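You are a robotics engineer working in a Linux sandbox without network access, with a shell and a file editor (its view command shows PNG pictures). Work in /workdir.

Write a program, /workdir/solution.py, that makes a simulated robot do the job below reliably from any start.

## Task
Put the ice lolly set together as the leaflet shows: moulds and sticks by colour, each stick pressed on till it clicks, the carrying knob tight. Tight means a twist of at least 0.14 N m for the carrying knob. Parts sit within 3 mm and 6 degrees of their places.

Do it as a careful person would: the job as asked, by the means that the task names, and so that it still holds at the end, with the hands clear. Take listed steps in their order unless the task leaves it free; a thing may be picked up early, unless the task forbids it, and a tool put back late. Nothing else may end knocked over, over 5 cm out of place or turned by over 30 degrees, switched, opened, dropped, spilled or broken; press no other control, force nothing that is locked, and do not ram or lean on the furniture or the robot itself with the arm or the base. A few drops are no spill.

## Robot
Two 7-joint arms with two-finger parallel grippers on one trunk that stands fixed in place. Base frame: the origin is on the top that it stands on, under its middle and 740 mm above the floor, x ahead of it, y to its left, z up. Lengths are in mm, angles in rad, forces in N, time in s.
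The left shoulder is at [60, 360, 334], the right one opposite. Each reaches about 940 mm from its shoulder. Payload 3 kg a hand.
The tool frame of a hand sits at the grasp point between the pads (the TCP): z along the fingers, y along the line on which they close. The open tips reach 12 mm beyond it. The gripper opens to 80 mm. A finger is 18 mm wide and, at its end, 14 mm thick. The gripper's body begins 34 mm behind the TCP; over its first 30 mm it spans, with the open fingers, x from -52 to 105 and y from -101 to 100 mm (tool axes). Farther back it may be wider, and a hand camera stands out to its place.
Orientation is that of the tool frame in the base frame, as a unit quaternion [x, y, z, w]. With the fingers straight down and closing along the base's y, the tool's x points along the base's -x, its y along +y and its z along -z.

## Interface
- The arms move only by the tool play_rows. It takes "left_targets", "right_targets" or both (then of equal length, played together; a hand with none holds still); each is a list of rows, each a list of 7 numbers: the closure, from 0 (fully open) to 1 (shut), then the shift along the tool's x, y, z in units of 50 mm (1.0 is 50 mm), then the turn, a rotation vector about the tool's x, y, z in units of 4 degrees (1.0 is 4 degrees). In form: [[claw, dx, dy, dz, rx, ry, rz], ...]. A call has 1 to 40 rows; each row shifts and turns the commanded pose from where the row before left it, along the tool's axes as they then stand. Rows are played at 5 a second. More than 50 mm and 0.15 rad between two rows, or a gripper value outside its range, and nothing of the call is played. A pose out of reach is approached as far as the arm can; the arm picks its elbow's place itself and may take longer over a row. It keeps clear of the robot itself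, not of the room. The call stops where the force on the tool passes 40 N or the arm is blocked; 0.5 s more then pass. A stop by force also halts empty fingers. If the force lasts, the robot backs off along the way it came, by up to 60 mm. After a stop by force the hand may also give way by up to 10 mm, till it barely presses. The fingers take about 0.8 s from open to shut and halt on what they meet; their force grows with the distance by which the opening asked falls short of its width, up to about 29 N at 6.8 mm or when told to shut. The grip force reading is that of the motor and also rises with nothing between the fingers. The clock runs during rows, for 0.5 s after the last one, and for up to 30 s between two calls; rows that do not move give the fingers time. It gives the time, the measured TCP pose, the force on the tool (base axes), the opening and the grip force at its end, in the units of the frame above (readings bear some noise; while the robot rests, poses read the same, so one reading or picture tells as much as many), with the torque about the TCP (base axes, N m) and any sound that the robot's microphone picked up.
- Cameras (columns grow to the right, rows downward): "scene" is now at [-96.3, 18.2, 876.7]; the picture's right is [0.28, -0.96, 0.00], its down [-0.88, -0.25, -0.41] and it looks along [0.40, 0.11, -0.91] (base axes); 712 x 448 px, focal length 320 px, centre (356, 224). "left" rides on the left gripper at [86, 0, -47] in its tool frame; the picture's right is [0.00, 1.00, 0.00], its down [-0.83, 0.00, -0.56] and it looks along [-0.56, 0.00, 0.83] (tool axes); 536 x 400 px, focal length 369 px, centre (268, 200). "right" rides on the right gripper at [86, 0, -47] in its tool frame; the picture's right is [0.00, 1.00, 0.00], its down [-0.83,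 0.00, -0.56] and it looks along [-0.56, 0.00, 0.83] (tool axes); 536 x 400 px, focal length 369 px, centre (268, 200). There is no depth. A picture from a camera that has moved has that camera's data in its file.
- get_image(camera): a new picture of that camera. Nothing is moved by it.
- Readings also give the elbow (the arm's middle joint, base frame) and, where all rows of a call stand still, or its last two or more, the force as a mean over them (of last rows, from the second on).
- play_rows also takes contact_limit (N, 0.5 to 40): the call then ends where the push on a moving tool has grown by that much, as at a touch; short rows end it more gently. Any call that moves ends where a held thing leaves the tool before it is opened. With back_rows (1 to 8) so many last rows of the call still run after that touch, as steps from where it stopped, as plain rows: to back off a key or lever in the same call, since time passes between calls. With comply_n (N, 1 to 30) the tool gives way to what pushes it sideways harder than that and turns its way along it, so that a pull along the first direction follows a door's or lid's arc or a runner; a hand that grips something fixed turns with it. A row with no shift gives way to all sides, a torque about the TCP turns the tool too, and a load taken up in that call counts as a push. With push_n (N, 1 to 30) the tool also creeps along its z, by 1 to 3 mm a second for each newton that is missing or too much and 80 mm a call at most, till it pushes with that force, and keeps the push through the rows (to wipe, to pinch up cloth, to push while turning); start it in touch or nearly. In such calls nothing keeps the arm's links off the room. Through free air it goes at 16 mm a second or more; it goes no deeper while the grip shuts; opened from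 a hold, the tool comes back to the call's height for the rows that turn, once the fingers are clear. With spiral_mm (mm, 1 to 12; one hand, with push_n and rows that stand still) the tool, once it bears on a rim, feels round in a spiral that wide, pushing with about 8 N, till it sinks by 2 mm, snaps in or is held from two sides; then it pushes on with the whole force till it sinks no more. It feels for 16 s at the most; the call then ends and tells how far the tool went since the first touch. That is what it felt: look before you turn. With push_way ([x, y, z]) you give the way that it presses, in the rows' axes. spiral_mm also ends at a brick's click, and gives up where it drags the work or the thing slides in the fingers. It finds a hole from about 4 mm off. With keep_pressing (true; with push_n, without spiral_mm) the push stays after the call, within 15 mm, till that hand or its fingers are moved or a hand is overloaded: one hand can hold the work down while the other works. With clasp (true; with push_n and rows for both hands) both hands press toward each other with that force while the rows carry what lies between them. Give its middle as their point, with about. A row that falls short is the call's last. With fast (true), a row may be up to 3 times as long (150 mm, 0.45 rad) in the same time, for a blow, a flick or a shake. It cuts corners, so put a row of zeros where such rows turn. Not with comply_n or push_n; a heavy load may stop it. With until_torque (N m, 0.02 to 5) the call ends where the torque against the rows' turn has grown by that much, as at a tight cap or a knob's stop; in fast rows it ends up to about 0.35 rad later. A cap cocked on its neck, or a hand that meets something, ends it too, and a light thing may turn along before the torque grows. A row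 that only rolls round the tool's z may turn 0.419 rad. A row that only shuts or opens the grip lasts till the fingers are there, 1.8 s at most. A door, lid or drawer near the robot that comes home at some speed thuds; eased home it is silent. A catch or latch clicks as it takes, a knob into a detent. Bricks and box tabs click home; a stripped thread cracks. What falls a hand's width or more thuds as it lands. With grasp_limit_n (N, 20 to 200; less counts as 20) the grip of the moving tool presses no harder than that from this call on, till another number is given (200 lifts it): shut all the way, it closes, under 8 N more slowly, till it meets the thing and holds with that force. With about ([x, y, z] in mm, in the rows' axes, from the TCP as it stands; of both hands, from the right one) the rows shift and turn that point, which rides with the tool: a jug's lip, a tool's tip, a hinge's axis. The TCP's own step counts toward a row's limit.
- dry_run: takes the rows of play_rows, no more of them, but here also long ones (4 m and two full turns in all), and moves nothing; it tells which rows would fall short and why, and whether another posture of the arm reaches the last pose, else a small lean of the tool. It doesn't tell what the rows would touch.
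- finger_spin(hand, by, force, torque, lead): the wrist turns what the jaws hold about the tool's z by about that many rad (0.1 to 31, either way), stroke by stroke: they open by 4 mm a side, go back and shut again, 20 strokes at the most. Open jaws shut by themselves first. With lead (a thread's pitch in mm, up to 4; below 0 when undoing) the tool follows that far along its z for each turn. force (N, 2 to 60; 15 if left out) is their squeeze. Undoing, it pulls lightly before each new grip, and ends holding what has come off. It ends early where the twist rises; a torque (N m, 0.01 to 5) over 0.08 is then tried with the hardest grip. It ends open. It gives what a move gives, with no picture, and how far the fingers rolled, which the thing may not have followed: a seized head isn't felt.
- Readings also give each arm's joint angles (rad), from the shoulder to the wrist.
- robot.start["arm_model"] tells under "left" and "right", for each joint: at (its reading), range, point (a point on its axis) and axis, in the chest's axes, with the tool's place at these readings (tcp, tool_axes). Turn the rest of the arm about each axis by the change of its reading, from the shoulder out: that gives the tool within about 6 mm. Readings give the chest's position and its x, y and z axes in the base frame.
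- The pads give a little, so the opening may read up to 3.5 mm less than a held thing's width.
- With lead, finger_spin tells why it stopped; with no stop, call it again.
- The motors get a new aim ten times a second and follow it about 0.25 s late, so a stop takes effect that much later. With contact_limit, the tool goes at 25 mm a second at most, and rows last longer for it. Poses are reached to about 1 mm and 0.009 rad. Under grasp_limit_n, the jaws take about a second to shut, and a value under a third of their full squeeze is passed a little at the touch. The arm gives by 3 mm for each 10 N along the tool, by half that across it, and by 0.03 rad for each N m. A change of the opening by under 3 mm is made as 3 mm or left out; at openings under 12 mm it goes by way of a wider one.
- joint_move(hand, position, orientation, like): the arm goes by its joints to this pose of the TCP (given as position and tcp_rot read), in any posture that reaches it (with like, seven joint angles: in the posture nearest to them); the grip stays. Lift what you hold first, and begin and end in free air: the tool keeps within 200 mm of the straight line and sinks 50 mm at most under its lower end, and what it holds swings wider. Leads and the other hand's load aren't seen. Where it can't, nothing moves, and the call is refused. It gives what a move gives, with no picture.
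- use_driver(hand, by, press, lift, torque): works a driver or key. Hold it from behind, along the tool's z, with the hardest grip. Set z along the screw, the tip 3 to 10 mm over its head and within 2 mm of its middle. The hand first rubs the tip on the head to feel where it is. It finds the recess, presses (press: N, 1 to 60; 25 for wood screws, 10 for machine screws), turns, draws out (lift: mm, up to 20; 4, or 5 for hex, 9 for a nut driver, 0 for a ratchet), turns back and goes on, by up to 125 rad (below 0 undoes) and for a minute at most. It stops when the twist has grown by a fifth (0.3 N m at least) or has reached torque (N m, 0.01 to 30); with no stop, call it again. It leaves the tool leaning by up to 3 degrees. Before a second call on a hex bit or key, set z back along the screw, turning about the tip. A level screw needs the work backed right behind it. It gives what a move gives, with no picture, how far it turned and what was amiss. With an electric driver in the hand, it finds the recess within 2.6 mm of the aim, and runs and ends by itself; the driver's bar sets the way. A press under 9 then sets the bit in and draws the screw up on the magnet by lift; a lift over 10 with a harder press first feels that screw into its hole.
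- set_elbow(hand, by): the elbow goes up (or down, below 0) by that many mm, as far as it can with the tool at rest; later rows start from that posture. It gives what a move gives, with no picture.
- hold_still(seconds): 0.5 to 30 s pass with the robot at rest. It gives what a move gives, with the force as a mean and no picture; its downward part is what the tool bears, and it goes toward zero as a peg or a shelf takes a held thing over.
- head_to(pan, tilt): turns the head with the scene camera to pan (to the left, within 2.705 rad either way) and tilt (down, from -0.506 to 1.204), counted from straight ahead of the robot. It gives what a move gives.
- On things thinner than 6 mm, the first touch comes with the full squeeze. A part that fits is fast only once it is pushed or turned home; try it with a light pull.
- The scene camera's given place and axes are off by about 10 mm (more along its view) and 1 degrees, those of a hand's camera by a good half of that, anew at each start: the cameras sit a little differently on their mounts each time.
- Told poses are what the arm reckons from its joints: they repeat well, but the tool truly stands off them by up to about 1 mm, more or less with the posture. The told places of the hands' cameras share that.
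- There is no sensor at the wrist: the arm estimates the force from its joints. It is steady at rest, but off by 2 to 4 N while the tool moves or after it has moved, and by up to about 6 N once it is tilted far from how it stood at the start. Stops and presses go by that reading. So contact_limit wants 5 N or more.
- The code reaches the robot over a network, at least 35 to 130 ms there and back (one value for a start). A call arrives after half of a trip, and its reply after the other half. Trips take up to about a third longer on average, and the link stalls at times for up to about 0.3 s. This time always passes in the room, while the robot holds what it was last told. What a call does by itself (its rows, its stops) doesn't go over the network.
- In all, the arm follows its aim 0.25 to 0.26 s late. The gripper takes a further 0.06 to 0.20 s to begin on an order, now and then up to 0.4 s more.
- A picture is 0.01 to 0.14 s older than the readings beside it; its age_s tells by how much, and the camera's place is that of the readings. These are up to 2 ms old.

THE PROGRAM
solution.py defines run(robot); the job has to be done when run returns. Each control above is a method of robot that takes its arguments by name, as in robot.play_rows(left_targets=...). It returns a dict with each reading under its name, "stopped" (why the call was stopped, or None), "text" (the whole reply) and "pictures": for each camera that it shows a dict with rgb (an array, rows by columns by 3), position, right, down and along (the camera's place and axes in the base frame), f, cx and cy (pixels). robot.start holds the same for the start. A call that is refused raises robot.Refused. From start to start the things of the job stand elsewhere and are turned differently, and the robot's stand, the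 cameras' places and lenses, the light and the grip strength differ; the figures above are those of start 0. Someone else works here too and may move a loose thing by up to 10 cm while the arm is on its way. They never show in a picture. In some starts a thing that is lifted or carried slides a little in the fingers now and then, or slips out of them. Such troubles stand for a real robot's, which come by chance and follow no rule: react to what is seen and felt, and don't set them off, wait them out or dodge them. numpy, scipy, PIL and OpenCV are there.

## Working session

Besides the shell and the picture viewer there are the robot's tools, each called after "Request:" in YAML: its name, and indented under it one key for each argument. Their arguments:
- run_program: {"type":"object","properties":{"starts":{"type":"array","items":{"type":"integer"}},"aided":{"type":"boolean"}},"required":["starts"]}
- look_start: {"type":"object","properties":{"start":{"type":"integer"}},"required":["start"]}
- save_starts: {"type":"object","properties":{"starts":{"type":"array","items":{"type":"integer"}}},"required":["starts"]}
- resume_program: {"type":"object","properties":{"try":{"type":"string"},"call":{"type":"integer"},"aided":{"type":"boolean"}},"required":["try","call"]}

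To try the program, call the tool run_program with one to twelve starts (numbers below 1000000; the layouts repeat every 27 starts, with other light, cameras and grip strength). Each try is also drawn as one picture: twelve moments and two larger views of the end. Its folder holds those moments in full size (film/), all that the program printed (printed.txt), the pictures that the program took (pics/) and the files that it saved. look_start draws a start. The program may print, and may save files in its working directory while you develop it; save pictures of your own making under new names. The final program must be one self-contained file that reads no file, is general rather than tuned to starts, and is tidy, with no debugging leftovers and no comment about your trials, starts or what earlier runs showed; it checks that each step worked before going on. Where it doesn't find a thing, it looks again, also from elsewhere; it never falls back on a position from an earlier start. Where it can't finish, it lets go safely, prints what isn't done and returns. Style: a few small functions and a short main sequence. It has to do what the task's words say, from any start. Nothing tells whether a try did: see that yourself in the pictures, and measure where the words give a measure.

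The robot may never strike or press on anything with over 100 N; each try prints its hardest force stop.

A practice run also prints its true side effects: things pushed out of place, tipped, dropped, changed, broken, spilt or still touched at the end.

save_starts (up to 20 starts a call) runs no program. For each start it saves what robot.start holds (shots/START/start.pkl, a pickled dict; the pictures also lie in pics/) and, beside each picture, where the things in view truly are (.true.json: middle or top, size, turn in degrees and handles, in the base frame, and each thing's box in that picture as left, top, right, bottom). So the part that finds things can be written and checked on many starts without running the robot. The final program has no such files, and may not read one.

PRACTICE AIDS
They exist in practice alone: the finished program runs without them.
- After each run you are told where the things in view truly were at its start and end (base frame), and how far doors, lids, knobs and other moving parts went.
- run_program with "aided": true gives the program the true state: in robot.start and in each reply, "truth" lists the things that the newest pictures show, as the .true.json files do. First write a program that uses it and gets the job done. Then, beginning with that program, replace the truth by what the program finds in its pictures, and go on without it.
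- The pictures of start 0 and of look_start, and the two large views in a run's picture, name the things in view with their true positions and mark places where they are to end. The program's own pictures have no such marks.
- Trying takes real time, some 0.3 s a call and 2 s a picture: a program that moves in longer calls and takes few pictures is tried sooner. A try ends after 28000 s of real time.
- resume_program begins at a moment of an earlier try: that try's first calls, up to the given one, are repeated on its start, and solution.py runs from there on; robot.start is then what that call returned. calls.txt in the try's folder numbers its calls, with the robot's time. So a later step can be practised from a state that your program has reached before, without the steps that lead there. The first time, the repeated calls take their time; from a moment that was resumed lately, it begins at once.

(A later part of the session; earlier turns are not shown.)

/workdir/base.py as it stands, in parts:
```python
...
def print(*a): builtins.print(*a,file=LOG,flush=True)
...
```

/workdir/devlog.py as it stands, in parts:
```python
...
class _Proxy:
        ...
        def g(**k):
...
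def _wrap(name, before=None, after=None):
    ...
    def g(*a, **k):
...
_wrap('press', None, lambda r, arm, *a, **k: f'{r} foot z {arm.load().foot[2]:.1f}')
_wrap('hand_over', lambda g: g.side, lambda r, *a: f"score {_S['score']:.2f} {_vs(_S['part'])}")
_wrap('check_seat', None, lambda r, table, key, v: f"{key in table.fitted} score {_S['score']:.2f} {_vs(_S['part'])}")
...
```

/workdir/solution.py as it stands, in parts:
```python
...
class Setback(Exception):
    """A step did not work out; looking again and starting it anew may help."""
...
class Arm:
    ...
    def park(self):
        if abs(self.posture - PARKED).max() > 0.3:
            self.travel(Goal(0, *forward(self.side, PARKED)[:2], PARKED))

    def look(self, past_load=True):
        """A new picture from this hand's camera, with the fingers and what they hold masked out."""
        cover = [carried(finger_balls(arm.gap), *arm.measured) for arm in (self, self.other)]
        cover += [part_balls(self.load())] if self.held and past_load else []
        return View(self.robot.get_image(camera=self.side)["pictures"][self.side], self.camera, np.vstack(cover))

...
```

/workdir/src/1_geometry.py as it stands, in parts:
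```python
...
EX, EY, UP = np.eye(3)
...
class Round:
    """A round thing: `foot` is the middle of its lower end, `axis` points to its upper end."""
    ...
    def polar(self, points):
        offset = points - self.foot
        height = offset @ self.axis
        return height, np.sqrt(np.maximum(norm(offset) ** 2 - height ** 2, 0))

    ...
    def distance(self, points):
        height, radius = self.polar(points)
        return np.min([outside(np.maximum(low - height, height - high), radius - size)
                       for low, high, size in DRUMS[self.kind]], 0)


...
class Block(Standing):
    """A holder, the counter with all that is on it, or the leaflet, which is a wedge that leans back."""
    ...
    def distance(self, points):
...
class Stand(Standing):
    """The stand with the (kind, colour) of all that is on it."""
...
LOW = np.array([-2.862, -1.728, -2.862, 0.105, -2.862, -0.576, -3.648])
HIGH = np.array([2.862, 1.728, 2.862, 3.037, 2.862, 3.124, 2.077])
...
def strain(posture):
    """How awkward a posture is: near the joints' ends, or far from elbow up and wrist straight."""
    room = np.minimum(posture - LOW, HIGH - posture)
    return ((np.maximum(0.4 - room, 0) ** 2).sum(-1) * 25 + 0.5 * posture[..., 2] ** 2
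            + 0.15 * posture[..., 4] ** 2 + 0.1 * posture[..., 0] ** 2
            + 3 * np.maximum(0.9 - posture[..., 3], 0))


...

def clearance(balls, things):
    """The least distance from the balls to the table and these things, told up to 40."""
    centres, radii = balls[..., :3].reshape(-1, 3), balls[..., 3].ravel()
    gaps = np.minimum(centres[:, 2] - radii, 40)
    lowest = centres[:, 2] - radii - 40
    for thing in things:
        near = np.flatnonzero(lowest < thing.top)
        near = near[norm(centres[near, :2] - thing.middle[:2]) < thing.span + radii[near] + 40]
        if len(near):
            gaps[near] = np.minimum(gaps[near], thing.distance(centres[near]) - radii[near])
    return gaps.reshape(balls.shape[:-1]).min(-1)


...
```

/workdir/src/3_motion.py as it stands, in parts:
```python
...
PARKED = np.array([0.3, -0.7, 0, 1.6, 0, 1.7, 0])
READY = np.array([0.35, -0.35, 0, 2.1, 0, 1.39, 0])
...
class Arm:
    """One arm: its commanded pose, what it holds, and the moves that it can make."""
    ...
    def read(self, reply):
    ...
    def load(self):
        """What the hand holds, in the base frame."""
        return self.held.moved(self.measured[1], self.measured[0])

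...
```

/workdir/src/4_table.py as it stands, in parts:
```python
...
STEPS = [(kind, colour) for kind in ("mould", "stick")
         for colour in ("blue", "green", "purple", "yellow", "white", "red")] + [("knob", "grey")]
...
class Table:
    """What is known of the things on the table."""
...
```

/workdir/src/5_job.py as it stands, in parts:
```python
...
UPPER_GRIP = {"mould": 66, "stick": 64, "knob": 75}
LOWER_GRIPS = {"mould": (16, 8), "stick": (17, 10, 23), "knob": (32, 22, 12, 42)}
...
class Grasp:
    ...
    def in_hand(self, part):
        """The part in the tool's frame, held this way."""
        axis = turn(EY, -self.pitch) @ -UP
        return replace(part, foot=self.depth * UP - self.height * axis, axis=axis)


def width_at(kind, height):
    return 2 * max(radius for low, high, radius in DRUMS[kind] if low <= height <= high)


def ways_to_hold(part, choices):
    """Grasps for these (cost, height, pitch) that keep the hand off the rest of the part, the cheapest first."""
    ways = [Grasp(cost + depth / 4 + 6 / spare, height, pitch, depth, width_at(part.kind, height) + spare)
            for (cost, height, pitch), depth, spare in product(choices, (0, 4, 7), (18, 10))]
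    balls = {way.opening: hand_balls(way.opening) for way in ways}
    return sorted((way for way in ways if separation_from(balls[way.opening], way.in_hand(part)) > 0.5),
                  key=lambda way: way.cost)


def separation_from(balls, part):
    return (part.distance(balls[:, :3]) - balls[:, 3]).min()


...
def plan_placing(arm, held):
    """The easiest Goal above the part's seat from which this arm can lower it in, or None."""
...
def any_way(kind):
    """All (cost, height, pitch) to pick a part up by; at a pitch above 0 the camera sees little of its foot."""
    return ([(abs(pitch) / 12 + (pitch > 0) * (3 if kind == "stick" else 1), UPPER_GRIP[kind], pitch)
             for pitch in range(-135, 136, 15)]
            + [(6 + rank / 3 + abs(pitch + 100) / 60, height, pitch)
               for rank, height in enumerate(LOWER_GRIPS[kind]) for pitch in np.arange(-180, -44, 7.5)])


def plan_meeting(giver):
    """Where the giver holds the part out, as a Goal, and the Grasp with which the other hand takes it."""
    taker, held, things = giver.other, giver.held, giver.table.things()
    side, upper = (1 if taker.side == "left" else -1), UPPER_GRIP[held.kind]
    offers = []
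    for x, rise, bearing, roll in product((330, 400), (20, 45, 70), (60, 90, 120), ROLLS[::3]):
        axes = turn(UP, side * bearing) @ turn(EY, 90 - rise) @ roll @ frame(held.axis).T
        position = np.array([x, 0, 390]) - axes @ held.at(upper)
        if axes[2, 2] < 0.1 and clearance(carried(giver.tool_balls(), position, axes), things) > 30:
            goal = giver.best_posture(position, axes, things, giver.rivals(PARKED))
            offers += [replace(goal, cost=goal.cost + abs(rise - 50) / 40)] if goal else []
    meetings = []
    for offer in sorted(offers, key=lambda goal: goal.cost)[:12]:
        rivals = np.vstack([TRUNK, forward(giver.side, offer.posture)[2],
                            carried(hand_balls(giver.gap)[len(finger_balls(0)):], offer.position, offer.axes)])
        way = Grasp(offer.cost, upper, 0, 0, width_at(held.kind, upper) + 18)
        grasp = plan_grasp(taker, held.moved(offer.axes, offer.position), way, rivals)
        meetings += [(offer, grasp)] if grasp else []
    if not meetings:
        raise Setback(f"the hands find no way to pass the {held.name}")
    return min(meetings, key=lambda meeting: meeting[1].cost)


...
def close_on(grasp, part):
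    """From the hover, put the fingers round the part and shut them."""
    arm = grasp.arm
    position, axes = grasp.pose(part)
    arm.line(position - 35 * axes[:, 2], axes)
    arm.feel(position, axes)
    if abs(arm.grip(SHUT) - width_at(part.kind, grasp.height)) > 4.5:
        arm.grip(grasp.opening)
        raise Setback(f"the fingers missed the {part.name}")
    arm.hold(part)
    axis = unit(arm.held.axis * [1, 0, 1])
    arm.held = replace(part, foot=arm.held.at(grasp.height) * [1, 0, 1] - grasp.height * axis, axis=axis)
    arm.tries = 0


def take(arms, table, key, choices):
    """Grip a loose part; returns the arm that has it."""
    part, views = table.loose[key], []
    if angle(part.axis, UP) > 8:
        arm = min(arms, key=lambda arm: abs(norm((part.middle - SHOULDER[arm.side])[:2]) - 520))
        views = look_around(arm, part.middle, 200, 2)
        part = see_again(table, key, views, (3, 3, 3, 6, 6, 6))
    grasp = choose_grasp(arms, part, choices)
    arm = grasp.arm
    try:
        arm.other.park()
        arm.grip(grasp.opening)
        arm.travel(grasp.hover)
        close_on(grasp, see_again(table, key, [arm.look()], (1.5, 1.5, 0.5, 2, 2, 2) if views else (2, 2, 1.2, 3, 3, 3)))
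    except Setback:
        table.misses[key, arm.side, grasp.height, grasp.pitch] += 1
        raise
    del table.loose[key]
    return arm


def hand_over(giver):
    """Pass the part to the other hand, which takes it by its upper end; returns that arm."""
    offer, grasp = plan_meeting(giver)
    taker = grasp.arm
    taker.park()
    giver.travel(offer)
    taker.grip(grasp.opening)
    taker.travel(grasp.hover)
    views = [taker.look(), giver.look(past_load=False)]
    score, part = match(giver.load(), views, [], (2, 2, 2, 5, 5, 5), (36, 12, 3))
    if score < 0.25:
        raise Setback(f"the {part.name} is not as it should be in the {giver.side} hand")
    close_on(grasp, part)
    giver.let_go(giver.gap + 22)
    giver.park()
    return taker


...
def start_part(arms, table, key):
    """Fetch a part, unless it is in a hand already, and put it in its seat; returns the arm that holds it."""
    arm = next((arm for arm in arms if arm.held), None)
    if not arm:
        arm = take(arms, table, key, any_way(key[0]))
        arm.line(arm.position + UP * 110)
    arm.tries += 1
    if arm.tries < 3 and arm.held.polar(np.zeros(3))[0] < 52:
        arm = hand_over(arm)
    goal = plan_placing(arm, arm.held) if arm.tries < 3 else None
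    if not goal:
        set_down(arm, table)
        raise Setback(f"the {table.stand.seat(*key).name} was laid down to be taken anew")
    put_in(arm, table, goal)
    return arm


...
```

```bash
cd /workdir; cat > /tmp/pm.py <<'E'
exec(open('/workdir/dev.py').read())
for f in ('3_motion','4_table','5_job'): exec(compile(open(f'/workdir/src/{f}.py').read(),f,'exec'))
class Rb: start=pickle.load(open('/workdir/shots/20/start.pkl','rb'))
tb=Table();arms=L,R=Arm(Rb,'left',tb),Arm(Rb,'right',tb);L.other,R.other=R,L
tb.leaflet=Block('leaflet',np.array([565.,11,0]));tb.counter=Block('counter',tb.leaflet.foot+EX*365)
tb.stand=Stand(np.array([286,20,0.]),185,tuple(STEPS[:12]));tb.holders=[]
L.posture=PARKED;R.posture=READY
import sys
kind=sys.argv[1]
part=Round(kind,'grey' if kind=='knob' else 'red',np.zeros(3))
for h in LOWER_GRIPS[kind]:
    out=[]
    for pitch in np.arange(-180,-44,7.5):
        ways=ways_to_hold(part,[(0,h,pitch)])
        if not ways: out.append(f'{pitch:.0f}:x'); continue
        w=ways[0]; R.held=w.in_hand(part); R.gap=width_at(kind,h)
        try: c=plan_meeting(R)[1].cost; out.append(f'{pitch:.0f}:{c:.0f}')
        except Setback: out.append(f'{pitch:.0f}:NO')
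    print(kind,h,' '.join(out),flush=True)
E
for k in knob mould stick; do python /tmp/pm.py $k > /tmp/pm_$k.txt & done; wait; cat /tmp/pm_*.txt
```

```text
knob 32 -180:NO -172:NO -165:3 -158:3 -150:3 -142:3 -135:1 -128:1 -120:1 -112:1 -105:1 -98:1 -90:1 -82:1 -75:2 -68:2 -60:12 -52:NO -45:x
knob 22 -180:NO -172:NO -165:3 -158:3 -150:3 -142:3 -135:2 -128:1 -120:1 -112:1 -105:1 -98:1 -90:1 -82:1 -75:1 -68:2 -60:2 -52:9 -45:x
knob 12 -180:NO -172:NO -165:3 -158:3 -150:3 -142:3 -135:1 -128:2 -120:2 -112:1 -105:1 -98:1 -90:1 -82:1 -75:1 -68:1 -60:2 -52:x -45:x
knob 42 -180:x -172:x -165:x -158:x -150:3 -142:3 -135:2 -128:1 -120:1 -112:1 -105:1 -98:1 -90:1 -82:2 -75:2 -68:NO -60:NO -52:NO -45:x
mould 16 -180:NO -172:NO -165:3 -158:3 -150:3 -142:3 -135:2 -128:2 -120:1 -112:1 -105:1 -98:1 -90:1 -82:1 -75:1 -68:2 -60:3 -52:NO -45:x
mould 8 -180:NO -172:NO -165:3 -158:3 -150:3 -142:3 -135:1 -128:2 -120:1 -112:1 -105:1 -98:1 -90:1 -82:1 -75:1 -68:1 -60:2 -52:x -45:x
stick 17 -180:NO -172:NO -165:3 -158:3 -150:3 -142:3 -135:1 -128:1 -120:1 -112:1 -105:1 -98:1 -90:1 -82:1 -75:1 -68:2 -60:4 -52:NO -45:NO
stick 10 -180:NO -172:NO -165:3 -158:3 -150:3 -142:3 -135:2 -128:1 -120:1 -112:1 -105:1 -98:1 -90:1 -82:1 -75:1 -68:2 -60:2 -52:6 -45:x
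stick 23 -180:NO -172:NO -165:3 -158:3 -150:3 -142:3 -135:1 -128:2 -120:1 -112:1 -105:1 -98:1 -90:1 -82:1 -75:2 -68:3 -60:NO -52:x -45:x
```

```bash
cd /workdir
python - <<'E'
import re
p='src/5_job.py'; s=open(p).read()
s=s.replace('''def ways_to_hold(part, choices):''','''def held_low(held):
    return held.polar(np.zeros(3))[0] < 52


def ways_to_hold(part, choices):''')
s=s.replace('''    return sorted((way for way in ways if separation_from(balls[way.opening], way.in_hand(part)) > 0.5),
                  key=lambda way: way.cost)


def separation_from(balls, part):
    return (part.distance(balls[:, :3]) - balls[:, 3]).min()
''','''    return sorted((way for way in ways if room(balls[way.opening], way.in_hand(part)) > 0.5),
                  key=lambda way: way.cost)
''')
s=s.replace('''    """All (cost, height, pitch) to pick a part up by; at a pitch above 0 the camera sees little of its foot."""
    return ([(abs(pitch) / 12 + (pitch > 0) * (3 if kind == "stick" else 1), UPPER_GRIP[kind], pitch)
             for pitch in range(-135, 136, 15)]
            + [(6 + rank / 3 + abs(pitch + 100) / 60, height, pitch)
               for rank, height in enumerate(LOWER_GRIPS[kind]) for pitch in np.arange(-180, -44, 7.5)])
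''','''    """All (cost, height, pitch) to pick a part up by."""
    choices = []
    for pitch in range(-135, 136, 15):
        hides_foot = (pitch > 0) * (3 if kind == "stick" else 1)
        choices.append((abs(pitch) / 12 + hides_foot, UPPER_GRIP[kind], pitch))
    for (rank, height), pitch in product(enumerate(LOWER_GRIPS[kind]), np.arange(-180, -44, 7.5)):
        bars_other_hand = not -166 < pitch < -50 - height / 2
        choices.append((6 + rank / 3 + abs(pitch + 100) / 60 + 12 * bars_other_hand, height, pitch))
    return choices
''')
s=s.replace('''    """Where the giver holds the part out, as a Goal, and the Grasp with which the other hand takes it."""''',
'''    """Where the giver holds the part out, as a Goal, and the Grasp with which the other hand takes it; or None."""''')
s=s.replace('''    if not meetings:
        raise Setback(f"the hands find no way to pass the {held.name}")
    return min(meetings, key=lambda meeting: meeting[1].cost)
''','''    return min(meetings, key=lambda meeting: meeting[1].cost, default=None)
''')
s=s.replace('''def hand_over(giver):
    """Pass the part to the other hand, which takes it by its upper end; returns that arm."""
    offer, grasp = plan_meeting(giver)
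''','''def hand_over(giver, offer, grasp):
    """Pass the part to the other hand, which takes it by its upper end; returns that arm."""
''')
s=s.replace('''    if arm.tries < 3 and arm.held.polar(np.zeros(3))[0] < 52:
        arm = hand_over(arm)
    goal = plan_placing(arm, arm.held) if arm.tries < 3 else None
''','''    meeting = arm.tries < 3 and held_low(arm.held) and plan_meeting(arm)
    if meeting:
        arm = hand_over(arm, *meeting)
    goal = arm.tries < 3 and not held_low(arm.held) and plan_placing(arm, arm.held)
''')
s=s.replace('''    arm = grasp.arm
    try:
        arm.other.park()''','''    arm, spread = grasp.arm, (1.5, 1.5, 0.5, 2, 2, 2) if views else (2, 2, 1.2, 3, 3, 3)
    try:
        arm.other.park()''')
s=s.replace('''[arm.look()], (1.5, 1.5, 0.5, 2, 2, 2) if views else (2, 2, 1.2, 3, 3, 3)))''','''[arm.look()], spread))''')
open(p,'w').write(s)
p='src/1_geometry.py'; s=open(p).read()
s=s.replace('''def clearance(balls, things):''','''def room(balls, thing):
    """The least distance from the balls to one thing."""
    return (thing.distance(balls[:, :3]) - balls[:, 3]).min()


def clearance(balls, things):''')
s=s.replace('''    room = np.minimum(posture - LOW, HIGH - posture)
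    return ((np.maximum(0.4 - room, 0)''','''    play = np.minimum(posture - LOW, HIGH - posture)
    return ((np.maximum(0.4 - play, 0)''')
open(p,'w').write(s)
p='devlog.py'; s=open(p).read()
s=s.replace("_wrap('hand_over', lambda g: g.side,","_wrap('hand_over', lambda g, *a: g.side,")
open(p,'w').write(s)
E
./build.sh; awk 'length>120{print FILENAME":"FNR": "length}' solution.py; python -m pyflakes solution.py; awk 'length>115' solution.py | wc -l; grep -n '\broom\b' solution.py; cat build.sh
```

```text
9
413:def room(balls, thing):
903:        """For each posture, the arm's room from the things, from the rest of the robot and from its own shoulder."""
1249:    return sorted((way for way in ways if room(balls[way.opening], way.in_hand(part)) > 0.5),
1427:    raise Setback(f"there is no room to lay the {arm.held.name} down")
1493:    """Screw the gripped knob down until it is measured to be tight, with room for the wrist's error."""
#!/bin/bash
# build.sh [dev]  -> solution.py
cd /workdir; cat src/[1-9]_*.py > solution.py
[ -n "$1" ] && cat "$1" >> solution.py
python -m py_compile solution.py
python3.13: No module named pyflakes
```

```bash
cd /workdir; python - <<'E'
import ast,re,collections
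s=open('solution.py').read(); t=ast.parse(s)
names=[]
for n in ast.walk(t):
    if isinstance(n,(ast.FunctionDef,ast.ClassDef)): names.append(n.name)
for n in t.body:
    if isinstance(n,ast.Assign):
        for x in ast.walk(n.targets[0]):
            if isinstance(x,ast.Name): names.append(x.id)
    if isinstance(n,(ast.Import,ast.ImportFrom)):
        names+= [a.asname or a.name for a in n.names]
print([n for n in set(names) if len(re.findall(r'\b'+n+r'\b',s))<2])
for f in ast.walk(t):
    if isinstance(f,ast.FunctionDef):
        st={x.id for x in ast.walk(f) if isinstance(x,ast.Name) and isinstance(x.ctx,ast.Store)}|{a.arg for a in f.args.args}
        ld={x.id for x in ast.walk(f) if isinstance(x,ast.Name) and isinstance(x.ctx,ast.Load)}
        u=st-ld-{'_','self'}
        if u: print(f.name,u)
E
./build.sh devlog.py
```

```text
['run']
outline {'eye'}
search {'score'}
```

Request:
run_program:
  starts: [77,78,79,80,55,57,58,63,65,69,72,75]
  aided: true

```text
start 77: the program ran to its end; ended at 737 s after 392 calls; force stops 0; side effects: none; picture: runs/037_start77/film.png
truly, at the start (base frame, mm): ice lolly stand middle [396.0, 65.0, 32.0], turned -85.0 degrees; red lolly mould middle [398.0, 299.0, 42.0], turned -89.0 degrees; yellow lolly mould middle [316.0, 367.0, 42.0], turned -89.0 degrees; green lolly mould middle [319.0, 227.0, 42.0], turned -89.0 degrees; blue lolly mould middle [399.0, 229.0, 42.0], turned -89.0 degrees; purple lolly mould middle [396.0, 369.0, 42.0], turned -89.0 degrees; white lolly mould middle [318.0, 297.0, 42.0], turned -89.0 degrees; red lolly stick middle [327.0, -283.0, 45.0], turned -54.0 degrees; yellow lolly stick middle [430.0, -100.0, 46.0], turned -90.0 degrees; green lolly stick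 middle [350.0, -170.0, 46.0], turned -90.0 degrees; blue lolly stick middle [305.0, -104.0, 44.0], turned 157.0 degrees; purple lolly stick middle [430.0, -170.0, 46.0], turned -90.0 degrees; white lolly stick middle [422.0, -279.0, 46.0], turned 110.0 degrees; carrying knob middle [464.0, 246.0, 31.0], turned -30.0 degrees; ice lolly set leaflet middle [615.0, 60.0, 133.0], turned -90.0 degrees; stick holder middle [390.0, -170.0, 22.0], turned -90.0 degrees
truly, at the end (base frame, mm): ice lolly stand middle [399.0, 63.0, 32.0], turned -86.0 degrees; red lolly mould middle [348.0, 30.0, 50.0], turned -98.0 degrees; yellow lolly mould middle [403.0, 2.0, 50.0], turned -159.0 degrees; green lolly mould middle [455.0, 36.0, 50.0], turned -102.0 degrees; blue lolly mould middle [451.0, 98.0, 50.0], turned -102.0 degrees; purple lolly mould middle [396.0, 125.0, 50.0], turned -179.0 degrees; white lolly mould middle [343.0, 91.0, 50.0], turned -108.0 degrees; red lolly stick middle [348.0, 30.0, 83.0], turned -64.0 degrees; yellow lolly stick middle [403.0, 2.0, 83.0], turned -70.0 degrees; green lolly stick middle [455.0, 36.0, 83.0], turned -80.0 degrees; blue lolly stick middle [451.0, 98.0, 83.0], turned -165.0 degrees; purple lolly stick middle [396.0, 125.0, 83.0], turned -88.0 degrees; white lolly stick middle [343.0, 91.0, 83.0], turned -179.0 degrees; carrying knob middle [399.0, 63.0, 91.0], turned -9.0 degrees
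the set is put together

start 78: the program ran to its end; ended at 759 s after 425 calls; force stops 0; side effects: none; picture: runs/037_start78/film.png
truly, at the start (base frame, mm): ice lolly stand middle [342.0, 54.0, 32.0], turned -172.0 degrees; red lolly mould middle [395.0, 305.0, 42.0], turned -93.0 degrees; yellow lolly mould middle [319.0, 379.0, 42.0], turned -93.0 degrees; green lolly mould middle [311.0, 239.0, 42.0], turned -93.0 degrees; blue lolly mould middle [391.0, 235.0, 42.0], turned -93.0 degrees; purple lolly mould middle [399.0, 375.0, 42.0], turned -93.0 degrees; white lolly mould middle [315.0, 309.0, 42.0], turned -93.0 degrees; red lolly stick middle [350.0, -240.0, 46.0], turned -90.0 degrees; yellow lolly stick middle [430.0, -100.0, 46.0], turned -90.0 degrees; green lolly stick middle [350.0, -170.0, 46.0], turned -90.0 degrees; blue lolly stick middle [350.0, -100.0, 46.0], turned -90.0 degrees; purple lolly stick middle [470.0, -195.0, 46.0], turned 52.0 degrees; white lolly stick middle [491.0, -312.0, 23.0], turned -144.0 degrees; carrying knob middle [492.0, 347.0, 25.0], turned -32.0 degrees; ice lolly set leaflet middle [615.0, 60.0, 133.0], turned -90.0 degrees; rice vinegar bottle middle [850.0, 250.0, 320.0], turned -11.0 degrees
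truly, at the end (base frame, mm): ice lolly stand middle [340.0, 50.0, 32.0], turned -171.0 degrees; red lolly mould middle [302.0, 99.0, 50.0], turned -44.0 degrees; yellow lolly mould middle [279.0, 42.0, 50.0], turned 177.0 degrees; green lolly mould middle [318.0, -7.0, 50.0], turned -63.0 degrees; blue lolly mould middle [379.0, 2.0, 50.0], turned -153.0 degrees; purple lolly mould middle [402.0, 60.0, 50.0], turned -103.0 degrees; white lolly mould middle [363.0, 108.0, 50.0], turned -111.0 degrees; red lolly stick middle [302.0, 99.0, 83.0], turned -131.0 degrees; yellow lolly stick middle [279.0, 42.0, 83.0], turned -61.0 degrees; green lolly stick middle [318.0, -7.0, 83.0], turned -100.0 degrees; blue lolly stick middle [379.0, 2.0, 83.0], turned -70.0 degrees; purple lolly stick middle [402.0, 60.0, 83.0], turned 31.0 degrees; white lolly stick middle [363.0, 108.0, 83.0], turned 131.0 degrees; carrying knob middle [340.0, 50.0, 91.0], turned 70.0 degrees
the set is put together

start 79: the program ran to its end; ended at 663 s after 361 calls; force stops 0; side effects: none; picture: runs/037_start79/film.png
truly, at the start (base frame, mm): ice lolly stand middle [401.0, 44.0, 32.0], turned -95.0 degrees; red lolly mould middle [410.0, 290.0, 42.0], turned -90.0 degrees; yellow lolly mould middle [330.0, 360.0, 42.0], turned -90.0 degrees; green lolly mould middle [330.0, 220.0, 42.0], turned -90.0 degrees; blue lolly mould middle [410.0, 220.0, 42.0], turned -90.0 degrees; purple lolly mould middle [410.0, 360.0, 42.0], turned -90.0 degrees; white lolly mould middle [330.0, 290.0, 42.0], turned -90.0 degrees; red lolly stick middle [371.0, -284.0, 46.0], turned -64.0 degrees; yellow lolly stick middle [383.0, -123.0, 46.0], turned -64.0 degrees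; green lolly stick middle [341.0, -221.0, 46.0], turned -64.0 degrees; blue lolly stick middle [311.0, -157.0, 46.0], turned -64.0 degrees; purple lolly stick middle [413.0, -186.0, 46.0], turned -64.0 degrees; white lolly stick middle [443.0, -249.0, 46.0], turned -64.0 degrees; carrying knob middle [480.0, 290.0, 57.0], turned -90.0 degrees; bread crumbs canister middle [850.0, -100.0, 285.0], turned 19.0 degrees; rice vinegar bottle middle [850.0, 250.0, 320.0], turned -11.0 degrees
truly, at the end (base frame, mm): ice lolly stand middle [401.0, 44.0, 32.0], turned -96.0 degrees; red lolly mould middle [345.0, 19.0, 50.0], turned -10.0 degrees; yellow lolly mould middle [394.0, -18.0, 50.0], turned -171.0 degrees; green lolly mould middle [452.0, 8.0, 50.0], turned -100.0 degrees; blue lolly mould middle [457.0, 69.0, 50.0], turned -114.0 degrees; purple lolly mould middle [408.0, 106.0, 50.0], turned -51.0 degrees; white lolly mould middle [351.0, 81.0, 50.0], turned -120.0 degrees; red lolly stick middle [345.0, 19.0, 83.0], turned -85.0 degrees; yellow lolly stick middle [394.0, -18.0, 83.0], turned -65.0 degrees; green lolly stick middle [452.0, 8.0, 83.0], turned -65.0 degrees; blue lolly stick middle [457.0, 69.0, 83.0], turned -45.0 degrees; purple lolly stick middle [408.0, 106.0, 83.0], turned -85.0 degrees; white lolly stick middle [351.0, 81.0, 83.0], turned -85.0 degrees; carrying knob middle [401.0, 44.0, 91.0], turned -99.0 degrees
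the set is put together

start 80: the program ran to its end; ended at 866 s after 475 calls; force stops 0; side effects: none; picture: runs/037_start80/film.png
truly, at the start (base frame, mm): ice lolly stand middle [388.0, 68.0, 32.0], turned -82.0 degrees; red lolly mould middle [410.0, 290.0, 42.0], turned -90.0 degrees; yellow lolly mould middle [330.0, 360.0, 42.0], turned -90.0 degrees; green lolly mould middle [330.0, 220.0, 42.0], turned -90.0 degrees; blue lolly mould middle [410.0, 220.0, 42.0], turned -90.0 degrees; purple lolly mould middle [410.0, 360.0, 42.0], turned -90.0 degrees; white lolly mould middle [330.0, 290.0, 42.0], turned -90.0 degrees; red lolly stick middle [290.0, -319.0, 23.0], turned -146.0 degrees; yellow lolly stick middle [430.0, -100.0, 46.0], turned -90.0 degrees; green lolly stick middle [350.0, -170.0, 46.0], turned -90.0 degrees; blue lolly stick middle [350.0, -100.0, 46.0], turned -90.0 degrees; purple lolly stick middle [430.0, -170.0, 46.0], turned -90.0 degrees; white lolly stick middle [505.0, -289.0, 18.0], turned 98.0 degrees; carrying knob middle [520.0, 308.0, 24.0], turned -49.0 degrees; mould holder middle [405.0, 290.0, 15.0], turned -90.0 degrees; ice lolly set leaflet middle [615.0, 60.0, 133.0], turned -90.0 degrees
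truly, at the end (base frame, mm): ice lolly stand middle [385.0, 63.0, 32.0], turned -81.0 degrees; red lolly mould middle [337.0, 24.0, 50.0], turned -146.0 degrees; yellow lolly mould middle [394.0, 1.0, 50.0], turned -161.0 degrees; green lolly mould middle [443.0, 41.0, 50.0], turned -79.0 degrees; blue lolly mould middle [434.0, 102.0, 50.0], turned -100.0 degrees; purple lolly mould middle [376.0, 124.0, 50.0], turned -66.0 degrees; white lolly mould middle [327.0, 86.0, 50.0], turned -91.0 degrees; red lolly stick middle [337.0, 24.0, 83.0], turned 126.0 degrees; yellow lolly stick middle [394.0, 1.0, 83.0], turned -101.0 degrees; green lolly stick middle [443.0, 41.0, 83.0], turned -80.0 degrees; blue lolly stick middle [434.0, 102.0, 83.0], turned -80.0 degrees; purple lolly stick middle [376.0, 124.0, 83.0], turned -110.0 degrees; white lolly stick middle [327.0, 86.0, 83.0], turned -16.0 degrees; carrying knob middle [385.0, 63.0, 91.0], turned 17.0 degrees
setback: the red mould slipped out of the fingers
the set is put together

start 55: the program ran to its end; ended at 725 s after 395 calls; force stops 0; side effects: none; picture: runs/037_start55/film.png
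truly, at the start (base frame, mm): ice lolly stand middle [358.0, 39.0, 32.0], turned -165.0 degrees; red lolly mould middle [406.0, 310.0, 42.0], turned -89.0 degrees; yellow lolly mould middle [326.0, 380.0, 42.0], turned -89.0 degrees; green lolly mould middle [327.0, 240.0, 42.0], turned -89.0 degrees; blue lolly mould middle [407.0, 240.0, 42.0], turned -89.0 degrees; purple lolly mould middle [406.0, 380.0, 42.0], turned -89.0 degrees; white lolly mould middle [326.0, 310.0, 42.0], turned -89.0 degrees; red lolly stick middle [364.0, -259.0, 46.0], turned -94.0 degrees; yellow lolly stick middle [452.0, -124.0, 46.0], turned -94.0 degrees; green lolly stick middle [368.0, -189.0, 46.0], turned -94.0 degrees; blue lolly stick middle [373.0, -119.0, 46.0], turned -94.0 degrees; purple lolly stick middle [448.0, -194.0, 46.0], turned -94.0 degrees; white lolly stick middle [444.0, -264.0, 46.0], turned -94.0 degrees; carrying knob middle [476.0, 344.0, 31.0], turned 151.0 degrees; bread crumbs canister middle [850.0, -100.0, 285.0], turned 19.0 degrees; mould holder middle [401.0, 310.0, 15.0], turned -89.0 degrees
truly, at the end (base frame, mm): ice lolly stand middle [357.0, 36.0, 32.0], turned -167.0 degrees; red lolly mould middle [315.0, 81.0, 50.0], turned -80.0 degrees; yellow lolly mould middle [297.0, 23.0, 50.0], turned -173.0 degrees; green lolly mould middle [338.0, -23.0, 50.0], turned -178.0 degrees; blue lolly mould middle [400.0, -9.0, 50.0], turned -80.0 degrees; purple lolly mould middle [418.0, 50.0, 50.0], turned -156.0 degrees; white lolly mould middle [376.0, 95.0, 50.0], turned -137.0 degrees; red lolly stick middle [315.0, 81.0, 83.0], turned -24.0 degrees; yellow lolly stick middle [297.0, 23.0, 83.0], turned -104.0 degrees; green lolly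 stick middle [338.0, -23.0, 83.0], turned -84.0 degrees; blue lolly stick middle [400.0, -9.0, 83.0], turned -75.0 degrees; purple lolly stick middle [418.0, 50.0, 83.0], turned -97.0 degrees; white lolly stick middle [376.0, 95.0, 83.0], turned -24.0 degrees; carrying knob middle [357.0, 36.0, 91.0], turned 45.0 degrees
the set is put together

start 57: the program ran to its end; ended at 821 s after 421 calls; force stops 0; side effects: none; picture: runs/037_start57/film.png
truly, at the start (base frame, mm): ice lolly stand middle [252.0, 35.0, 32.0], turned -179.0 degrees; red lolly mould middle [348.0, 293.0, 42.0], turned -95.0 degrees; yellow lolly mould middle [274.0, 370.0, 42.0], turned -95.0 degrees; green lolly mould middle [263.0, 230.0, 42.0], turned -95.0 degrees; blue lolly mould middle [342.0, 223.0, 42.0], turned -95.0 degrees; purple lolly mould middle [354.0, 363.0, 42.0], turned -95.0 degrees; white lolly mould middle [268.0, 300.0, 42.0], turned -95.0 degrees; red lolly stick middle [267.0, -256.0, 46.0], turned -104.0 degrees; yellow lolly stick middle [379.0, -140.0, 46.0], turned -104.0 degrees; green lolly stick middle [284.0, -188.0, 46.0], turned -104.0 degrees; blue lolly stick middle [301.0, -121.0, 46.0], turned -104.0 degrees; purple lolly stick middle [361.0, -208.0, 46.0], turned -104.0 degrees; white lolly stick middle [344.0, -276.0, 46.0], turned -104.0 degrees; carrying knob middle [418.0, 288.0, 57.0], turned -95.0 degrees; bread crumbs canister middle [800.0, -100.0, 285.0], turned 19.0 degrees; ice lolly set leaflet middle [565.0, 60.0, 133.0], turned -90.0 degrees
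truly, at the end (base frame, mm): ice lolly stand middle [255.0, 25.0, 32.0], turned -180.0 degrees; red lolly mould middle [224.0, 78.0, 50.0], turned 85.0 degrees; yellow lolly mould middle [193.0, 25.0, 50.0], turned -85.0 degrees; green lolly mould middle [225.0, -29.0, 50.0], turned -50.0 degrees; blue lolly mould middle [287.0, -28.0, 50.0], turned -175.0 degrees; white lolly mould middle [286.0, 80.0, 50.0], turned -151.0 degrees; red lolly stick middle [224.0, 78.0, 83.0], turned -155.0 degrees; yellow lolly stick middle [193.0, 25.0, 83.0], turned -145.0 degrees; green lolly stick middle [225.0, -29.0, 83.0], turned -125.0 degrees; blue lolly stick middle [287.0, -28.0, 83.0], turned -115.0 degrees; purple lolly stick middle [318.0, 26.0, 83.0], turned -105.0 degrees; white lolly stick middle [286.0, 80.0, 83.0], turned -109.0 degrees; carrying knob middle [255.0, 25.0, 91.0], turned -65.0 degrees
setback: the green mould slipped out of the fingers
the set is put together

start 58: the program ran to its end; ended at 738 s after 399 calls; force stops 0; side effects: none; picture: runs/037_start58/film.png
truly, at the start (base frame, mm): ice lolly stand middle [285.0, 33.0, 32.0], turned -93.0 degrees; red lolly mould middle [360.0, 290.0, 42.0], turned -90.0 degrees; yellow lolly mould middle [280.0, 360.0, 42.0], turned -90.0 degrees; green lolly mould middle [280.0, 220.0, 42.0], turned -90.0 degrees; blue lolly mould middle [360.0, 220.0, 42.0], turned -90.0 degrees; purple lolly mould middle [360.0, 360.0, 42.0], turned -90.0 degrees; white lolly mould middle [280.0, 290.0, 42.0], turned -90.0 degrees; red lolly stick middle [214.0, -300.0, 24.0], turned 172.0 degrees; yellow lolly stick middle [386.0, -119.0, 46.0], turned -81.0 degrees; green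 lolly stick middle [318.0, -201.0, 46.0], turned -81.0 degrees; blue lolly stick middle [307.0, -132.0, 46.0], turned -81.0 degrees; purple lolly stick middle [397.0, -188.0, 46.0], turned -81.0 degrees; white lolly stick middle [408.0, -258.0, 46.0], turned -81.0 degrees; carrying knob middle [430.0, 290.0, 57.0], turned -90.0 degrees; ice lolly set leaflet middle [565.0, 60.0, 133.0], turned -90.0 degrees; bread crumbs canister middle [800.0, -100.0, 285.0], turned 19.0 degrees
truly, at the end (base frame, mm): ice lolly stand middle [286.0, 34.0, 32.0], turned -93.0 degrees; red lolly mould middle [230.0, 6.0, 50.0], turned -100.0 degrees; yellow lolly mould middle [282.0, -28.0, 50.0], turned -160.0 degrees; green lolly mould middle [338.0, 0.0, 50.0], turned -99.0 degrees; blue lolly mould middle [341.0, 62.0, 50.0], turned -130.0 degrees; purple lolly mould middle [289.0, 96.0, 50.0], turned -170.0 degrees; white lolly mould middle [234.0, 68.0, 50.0], turned -70.0 degrees; red lolly stick middle [230.0, 6.0, 83.0], turned -149.0 degrees; yellow lolly stick middle [282.0, -28.0, 83.0], turned -102.0 degrees; green lolly stick middle [338.0, 0.0, 83.0], turned -91.0 degrees; blue lolly stick middle [341.0, 62.0, 83.0], turned -82.0 degrees; purple lolly stick middle [289.0, 96.0, 83.0], turned -61.0 degrees; white lolly stick middle [234.0, 68.0, 83.0], turned -42.0 degrees; carrying knob middle [286.0, 34.0, 91.0], turned -150.0 degrees
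the set is put together

start 63: the program ran to its end; ended at 1510 s after 862 calls; force stops 0; side effects: none; picture: runs/037_start63/film.png
truly, at the start (base frame, mm): ice lolly stand middle [196.0, 32.0, 32.0], turned 92.0 degrees; red lolly mould middle [286.0, 289.0, 42.0], turned -85.0 degrees; yellow lolly mould middle [200.0, 352.0, 42.0], turned -85.0 degrees; green lolly mould middle [213.0, 212.0, 42.0], turned -85.0 degrees; blue lolly mould middle [292.0, 220.0, 42.0], turned -85.0 degrees; purple lolly mould middle [279.0, 359.0, 42.0], turned -85.0 degrees; white lolly mould middle [206.0, 282.0, 42.0], turned -85.0 degrees; red lolly stick middle [263.0, -289.0, 46.0], turned -90.0 degrees; yellow lolly stick middle [343.0, -149.0, 46.0], turned -90.0 degrees; green lolly stick middle [263.0, -219.0, 46.0], turned -90.0 degrees; blue lolly stick middle [235.0, -110.0, 46.0], turned -113.0 degrees; purple lolly stick middle [343.0, -219.0, 46.0], turned -90.0 degrees; white lolly stick middle [337.0, -334.0, 44.0], turned -28.0 degrees; carrying knob middle [343.0, 351.0, 31.0], turned 162.0 degrees; rice vinegar bottle middle [750.0, 200.0, 320.0], turned -11.0 degrees; ice lolly set leaflet middle [510.0, -101.0, 133.0], turned -90.0 degrees
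truly, at the end (base frame, mm): ice lolly stand middle [198.0, 29.0, 32.0], turned 93.0 degrees; red lolly mould middle [251.0, 62.0, 50.0], turned -144.0 degrees; yellow lolly mould middle [196.0, 91.0, 50.0], turned -46.0 degrees; green lolly mould middle [144.0, 57.0, 50.0], turned -13.0 degrees; blue lolly mould middle [146.0, -5.0, 50.0], turned -38.0 degrees; purple lolly mould middle [201.0, -33.0, 50.0], turned 125.0 degrees; white lolly mould middle [253.0, 1.0, 50.0], turned -45.0 degrees; red lolly stick middle [251.0, 62.0, 83.0], turned -120.0 degrees; yellow lolly stick middle [196.0, 91.0, 83.0], turned -91.0 degrees; green lolly stick middle [144.0, 57.0, 83.0], turned 130.0 degrees; blue lolly stick middle [146.0, -5.0, 83.0], turned -126.0 degrees; purple lolly stick middle [201.0, -33.0, 83.0], turned -111.0 degrees; white lolly stick middle [253.0, 1.0, 83.0], turned -39.0 degrees; carrying knob middle [198.0, 29.0, 91.0], turned -97.0 degrees
setback: the green mould slipped out of the fingers
setback: the purple mould slipped out of the fingers
setback: the purple mould is not where it was
setback: the purple mould is not where it was
setback: the purple mould is not where it was
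setback: the purple mould is not where it was
setback: the purple mould is not where it was
setback: the purple mould is not where it was
setback: the purple mould is not where it was
setback: the purple mould is not where it was
setback: the carrying knob slipped out of the fingers
the set is put together

start 65: the program ran to its end; ended at 1495 s after 1025 calls; force stops 0; side effects: none; picture: runs/037_start65/film.png
truly, at the start (base frame, mm): ice lolly stand middle [281.0, 127.0, 32.0], turned 90.0 degrees; red lolly mould middle [410.0, 340.0, 42.0], turned -90.0 degrees; yellow lolly mould middle [330.0, 410.0, 42.0], turned -90.0 degrees; green lolly mould middle [330.0, 270.0, 42.0], turned -90.0 degrees; blue lolly mould middle [410.0, 270.0, 42.0], turned -90.0 degrees; purple lolly mould middle [410.0, 410.0, 42.0], turned -90.0 degrees; white lolly mould middle [330.0, 340.0, 42.0], turned -90.0 degrees; red lolly stick middle [455.0, -271.0, 23.0], turned 5.0 degrees; yellow lolly stick middle [475.0, -32.0, 44.0], turned -53.0 degrees; green lolly stick middle [350.0, -120.0, 46.0], turned -90.0 degrees; blue lolly stick middle [288.0, -11.0, 24.0], turned -175.0 degrees; purple lolly stick middle [430.0, -120.0, 46.0], turned -90.0 degrees; white lolly stick middle [430.0, -190.0, 46.0], turned -90.0 degrees; carrying knob middle [511.0, 370.0, 24.0], turned 58.0 degrees; stick holder middle [390.0, -120.0, 22.0], turned -90.0 degrees; ice lolly set leaflet middle [615.0, 110.0, 133.0], turned -90.0 degrees
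truly, at the end (base frame, mm): ice lolly stand middle [279.0, 118.0, 32.0], turned 88.0 degrees; red lolly mould middle [334.0, 147.0, 50.0], turned -157.0 degrees; yellow lolly mould middle [281.0, 181.0, 50.0], turned -32.0 degrees; green lolly mould middle [226.0, 152.0, 50.0], turned -72.0 degrees; blue lolly mould middle [224.0, 90.0, 50.0], turned -55.0 degrees; purple lolly mould middle [276.0, 57.0, 50.0], turned -172.0 degrees; white lolly mould middle [331.0, 86.0, 50.0], turned -62.0 degrees; red lolly stick middle [334.0, 147.0, 83.0], turned 132.0 degrees; yellow lolly stick middle [281.0, 181.0, 83.0], turned 16.0 degrees; green lolly stick middle [226.0, 152.0, 83.0], turned -20.0 degrees; blue lolly stick middle [224.0, 90.0, 83.0], turned -158.0 degrees; purple lolly stick middle [276.0, 57.0, 83.0], turned -80.0 degrees; white lolly stick middle [331.0, 86.0, 83.0], turned -50.0 degrees; carrying knob middle [489.0, 371.0, 57.0], turned 130.0 degrees
setback: the blue stick slipped out of the fingers
setback: the carrying knob slipped out of the fingers
setback: the carrying knob is not where it was
setback: the carrying knob is not where it was
setback: the carrying knob is not where it was
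setback: the carrying knob is not where it was
setback: the carrying knob is nowhere to be seen
setback: the carrying knob is nowhere to be seen
setback: the carrying knob is nowhere to be seen
setback: the carrying knob is not where it was
setback: the carrying knob is not where it was
setback: the carrying knob is not where it was
setback: the carrying knob is nowhere to be seen
setback: the carrying knob is not where it was
setback: the carrying knob is nowhere to be seen
setback: the carrying knob is not where it was
not done: grey knob

start 69: the program ran to its end; ended at 763 s after 409 calls; force stops 0; side effects: none; picture: runs/037_start69/film.png
truly, at the start (base frame, mm): ice lolly stand middle [193.0, 19.0, 32.0], turned -10.0 degrees; red lolly mould middle [282.0, 281.0, 42.0], turned -80.0 degrees; yellow lolly mould middle [192.0, 336.0, 42.0], turned -80.0 degrees; green lolly mould middle [215.0, 198.0, 42.0], turned -80.0 degrees; blue lolly mould middle [294.0, 212.0, 42.0], turned -80.0 degrees; purple lolly mould middle [271.0, 350.0, 42.0], turned -80.0 degrees; white lolly mould middle [204.0, 267.0, 42.0], turned -80.0 degrees; red lolly stick middle [262.0, -339.0, 46.0], turned 156.0 degrees; yellow lolly stick middle [336.0, -96.0, 24.0], turned -161.0 degrees; green lolly stick middle [204.0, -256.0, 45.0], turned 108.0 degrees; blue lolly stick middle [250.0, -159.0, 46.0], turned -91.0 degrees; purple lolly stick middle [328.0, -231.0, 46.0], turned -91.0 degrees; white lolly stick middle [327.0, -301.0, 46.0], turned -91.0 degrees; carrying knob middle [351.0, 292.0, 57.0], turned -80.0 degrees; bread crumbs canister middle [750.0, -150.0, 285.0], turned 19.0 degrees; rice vinegar bottle middle [750.0, 200.0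, 320.0], turned -11.0 degrees
truly, at the end (base frame, mm): ice lolly stand middle [197.0, 12.0, 32.0], turned -14.0 degrees; red lolly mould middle [215.0, -47.0, 50.0], turned -31.0 degrees; yellow lolly mould middle [256.0, -2.0, 50.0], turned -119.0 degrees; green lolly mould middle [240.0, 57.0, 50.0], turned -163.0 degrees; blue lolly mould middle [179.0, 71.0, 50.0], turned -54.0 degrees; purple lolly mould middle [137.0, 27.0, 50.0], turned -14.0 degrees; white lolly mould middle [155.0, -33.0, 50.0], turned -71.0 degrees; red lolly stick middle [215.0, -47.0, 83.0], turned 133.0 degrees; yellow lolly stick middle [256.0, -2.0, 83.0], turned 133.0 degrees; green lolly stick middle [240.0, 57.0, 83.0], turned -2.0 degrees; blue lolly stick middle [179.0, 71.0, 83.0], turned 149.0 degrees; purple lolly stick middle [137.0, 27.0, 83.0], turned -151.0 degrees; white lolly stick middle [155.0, -33.0, 83.0], turned -161.0 degrees; carrying knob middle [197.0, 12.0, 91.0], turned -31.0 degrees
the set is put together

start 72: the program ran to its end; ended at 1021 s after 595 calls; force stops 0; side effects: none; picture: runs/037_start72/film.png
truly, at the start (base frame, mm): ice lolly stand middle [278.0, -44.0, 32.0], turned -84.0 degrees; red lolly mould middle [349.0, 224.0, 42.0], turned -95.0 degrees; yellow lolly mould middle [276.0, 301.0, 42.0], turned -95.0 degrees; green lolly mould middle [263.0, 161.0, 42.0], turned -95.0 degrees; blue lolly mould middle [343.0, 154.0, 42.0], turned -95.0 degrees; purple lolly mould middle [355.0, 293.0, 42.0], turned -95.0 degrees; white lolly mould middle [269.0, 231.0, 42.0], turned -95.0 degrees; red lolly stick middle [202.0, -343.0, 18.0], turned 73.0 degrees; yellow lolly stick middle [380.0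, -200.0, 46.0], turned -90.0 degrees; green lolly stick middle [300.0, -270.0, 46.0], turned -90.0 degrees; blue lolly stick middle [300.0, -200.0, 46.0], turned -90.0 degrees; purple lolly stick middle [380.0, -270.0, 46.0], turned -90.0 degrees; white lolly stick middle [422.0, -439.0, 24.0], turned -27.0 degrees; carrying knob middle [427.0, 259.0, 31.0], turned 130.0 degrees; rice vinegar bottle middle [800.0, 150.0, 320.0], turned -11.0 degrees; bread crumbs canister middle [800.0, -200.0, 285.0], turned 19.0 degrees
truly, at the end (base frame, mm): ice lolly stand middle [271.0, -38.0, 32.0], turned -98.0 degrees; red lolly mould middle [214.0, -61.0, 50.0], turned -144.0 degrees; yellow lolly mould middle [262.0, -100.0, 50.0], turned -138.0 degrees; green lolly mould middle [320.0, -77.0, 50.0], turned 147.0 degrees; blue lolly mould middle [329.0, -16.0, 50.0], turned -108.0 degrees; purple lolly mould middle [281.0, 23.0, 50.0], turned -79.0 degrees; white lolly mould middle [223.0, 0.0, 50.0], turned -39.0 degrees; red lolly stick middle [214.0, -61.0, 83.0], turned 107.0 degrees; yellow lolly stick middle [262.0, -100.0, 83.0], turned -100.0 degrees; green lolly stick middle [320.0, -77.0, 83.0], turned -92.0 degrees; blue lolly stick middle [329.0, -16.0, 83.0], turned -53.0 degrees; purple lolly stick middle [281.0, 23.0, 83.0], turned -142.0 degrees; white lolly stick middle [223.0, 0.0, 83.0], turned -109.0 degrees; carrying knob middle [271.0, -38.0, 91.0], turned 174.0 degrees
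setback: the blue mould slipped out of the fingers
setback: the white mould slipped out of the fingers
setback: the carrying knob slipped out of the fingers
the set is put together

start 75: the program ran to its end; ended at 854 s after 459 calls; force stops 0; side effects: none; picture: runs/037_start75/film.png
truly, at the start (base frame, mm): ice lolly stand middle [206.0, 70.0, 32.0], turned -79.0 degrees; red lolly mould middle [293.0, 291.0, 42.0], turned -90.0 degrees; yellow lolly mould middle [213.0, 360.0, 42.0], turned -90.0 degrees; green lolly mould middle [214.0, 220.0, 42.0], turned -90.0 degrees; blue lolly mould middle [294.0, 221.0, 42.0], turned -90.0 degrees; purple lolly mould middle [293.0, 361.0, 42.0], turned -90.0 degrees; white lolly mould middle [213.0, 290.0, 42.0], turned -90.0 degrees; red lolly stick middle [186.0, -291.0, 23.0], turned -168.0 degrees; yellow lolly stick middle [330.0, -100.0, 46.0], turned -90.0 degrees; green lolly stick middle [250.0, -170.0, 46.0], turned -90.0 degrees; blue lolly stick middle [250.0, -100.0, 46.0], turned -90.0 degrees; purple lolly stick middle [330.0, -170.0, 46.0], turned -90.0 degrees; white lolly stick middle [330.0, -240.0, 46.0], turned -90.0 degrees; carrying knob middle [361.0, 336.0, 31.0], turned 22.0 degrees; rice vinegar bottle middle [750.0, 250.0, 320.0], turned -11.0 degrees; bread crumbs canister middle [750.0, -100.0, 285.0], turned 19.0 degrees
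truly, at the end (base frame, mm): ice lolly stand middle [209.0, 69.0, 32.0], turned -79.0 degrees; red lolly mould middle [163.0, 29.0, 50.0], turned 10.0 degrees; yellow lolly mould middle [222.0, 9.0, 50.0], turned -80.0 degrees; green lolly mould middle [268.0, 49.0, 50.0], turned -100.0 degrees; blue lolly mould middle [256.0, 111.0, 50.0], turned -100.0 degrees; purple lolly mould middle [198.0, 130.0, 50.0], turned -29.0 degrees; red lolly stick middle [163.0, 29.0, 83.0], turned -42.0 degrees; yellow lolly stick middle [222.0, 9.0, 83.0], turned -70.0 degrees; green lolly stick middle [268.0, 49.0, 83.0], turned -110.0 degrees; blue lolly stick middle [256.0, 111.0, 83.0], turned -110.0 degrees; purple lolly stick middle [198.0, 130.0, 83.0], turned -90.0 degrees; white lolly stick middle [151.0, 89.0, 83.0], turned -30.0 degrees; carrying knob middle [209.0, 69.0, 91.0], turned 7.0 degrees
the set is put together
```

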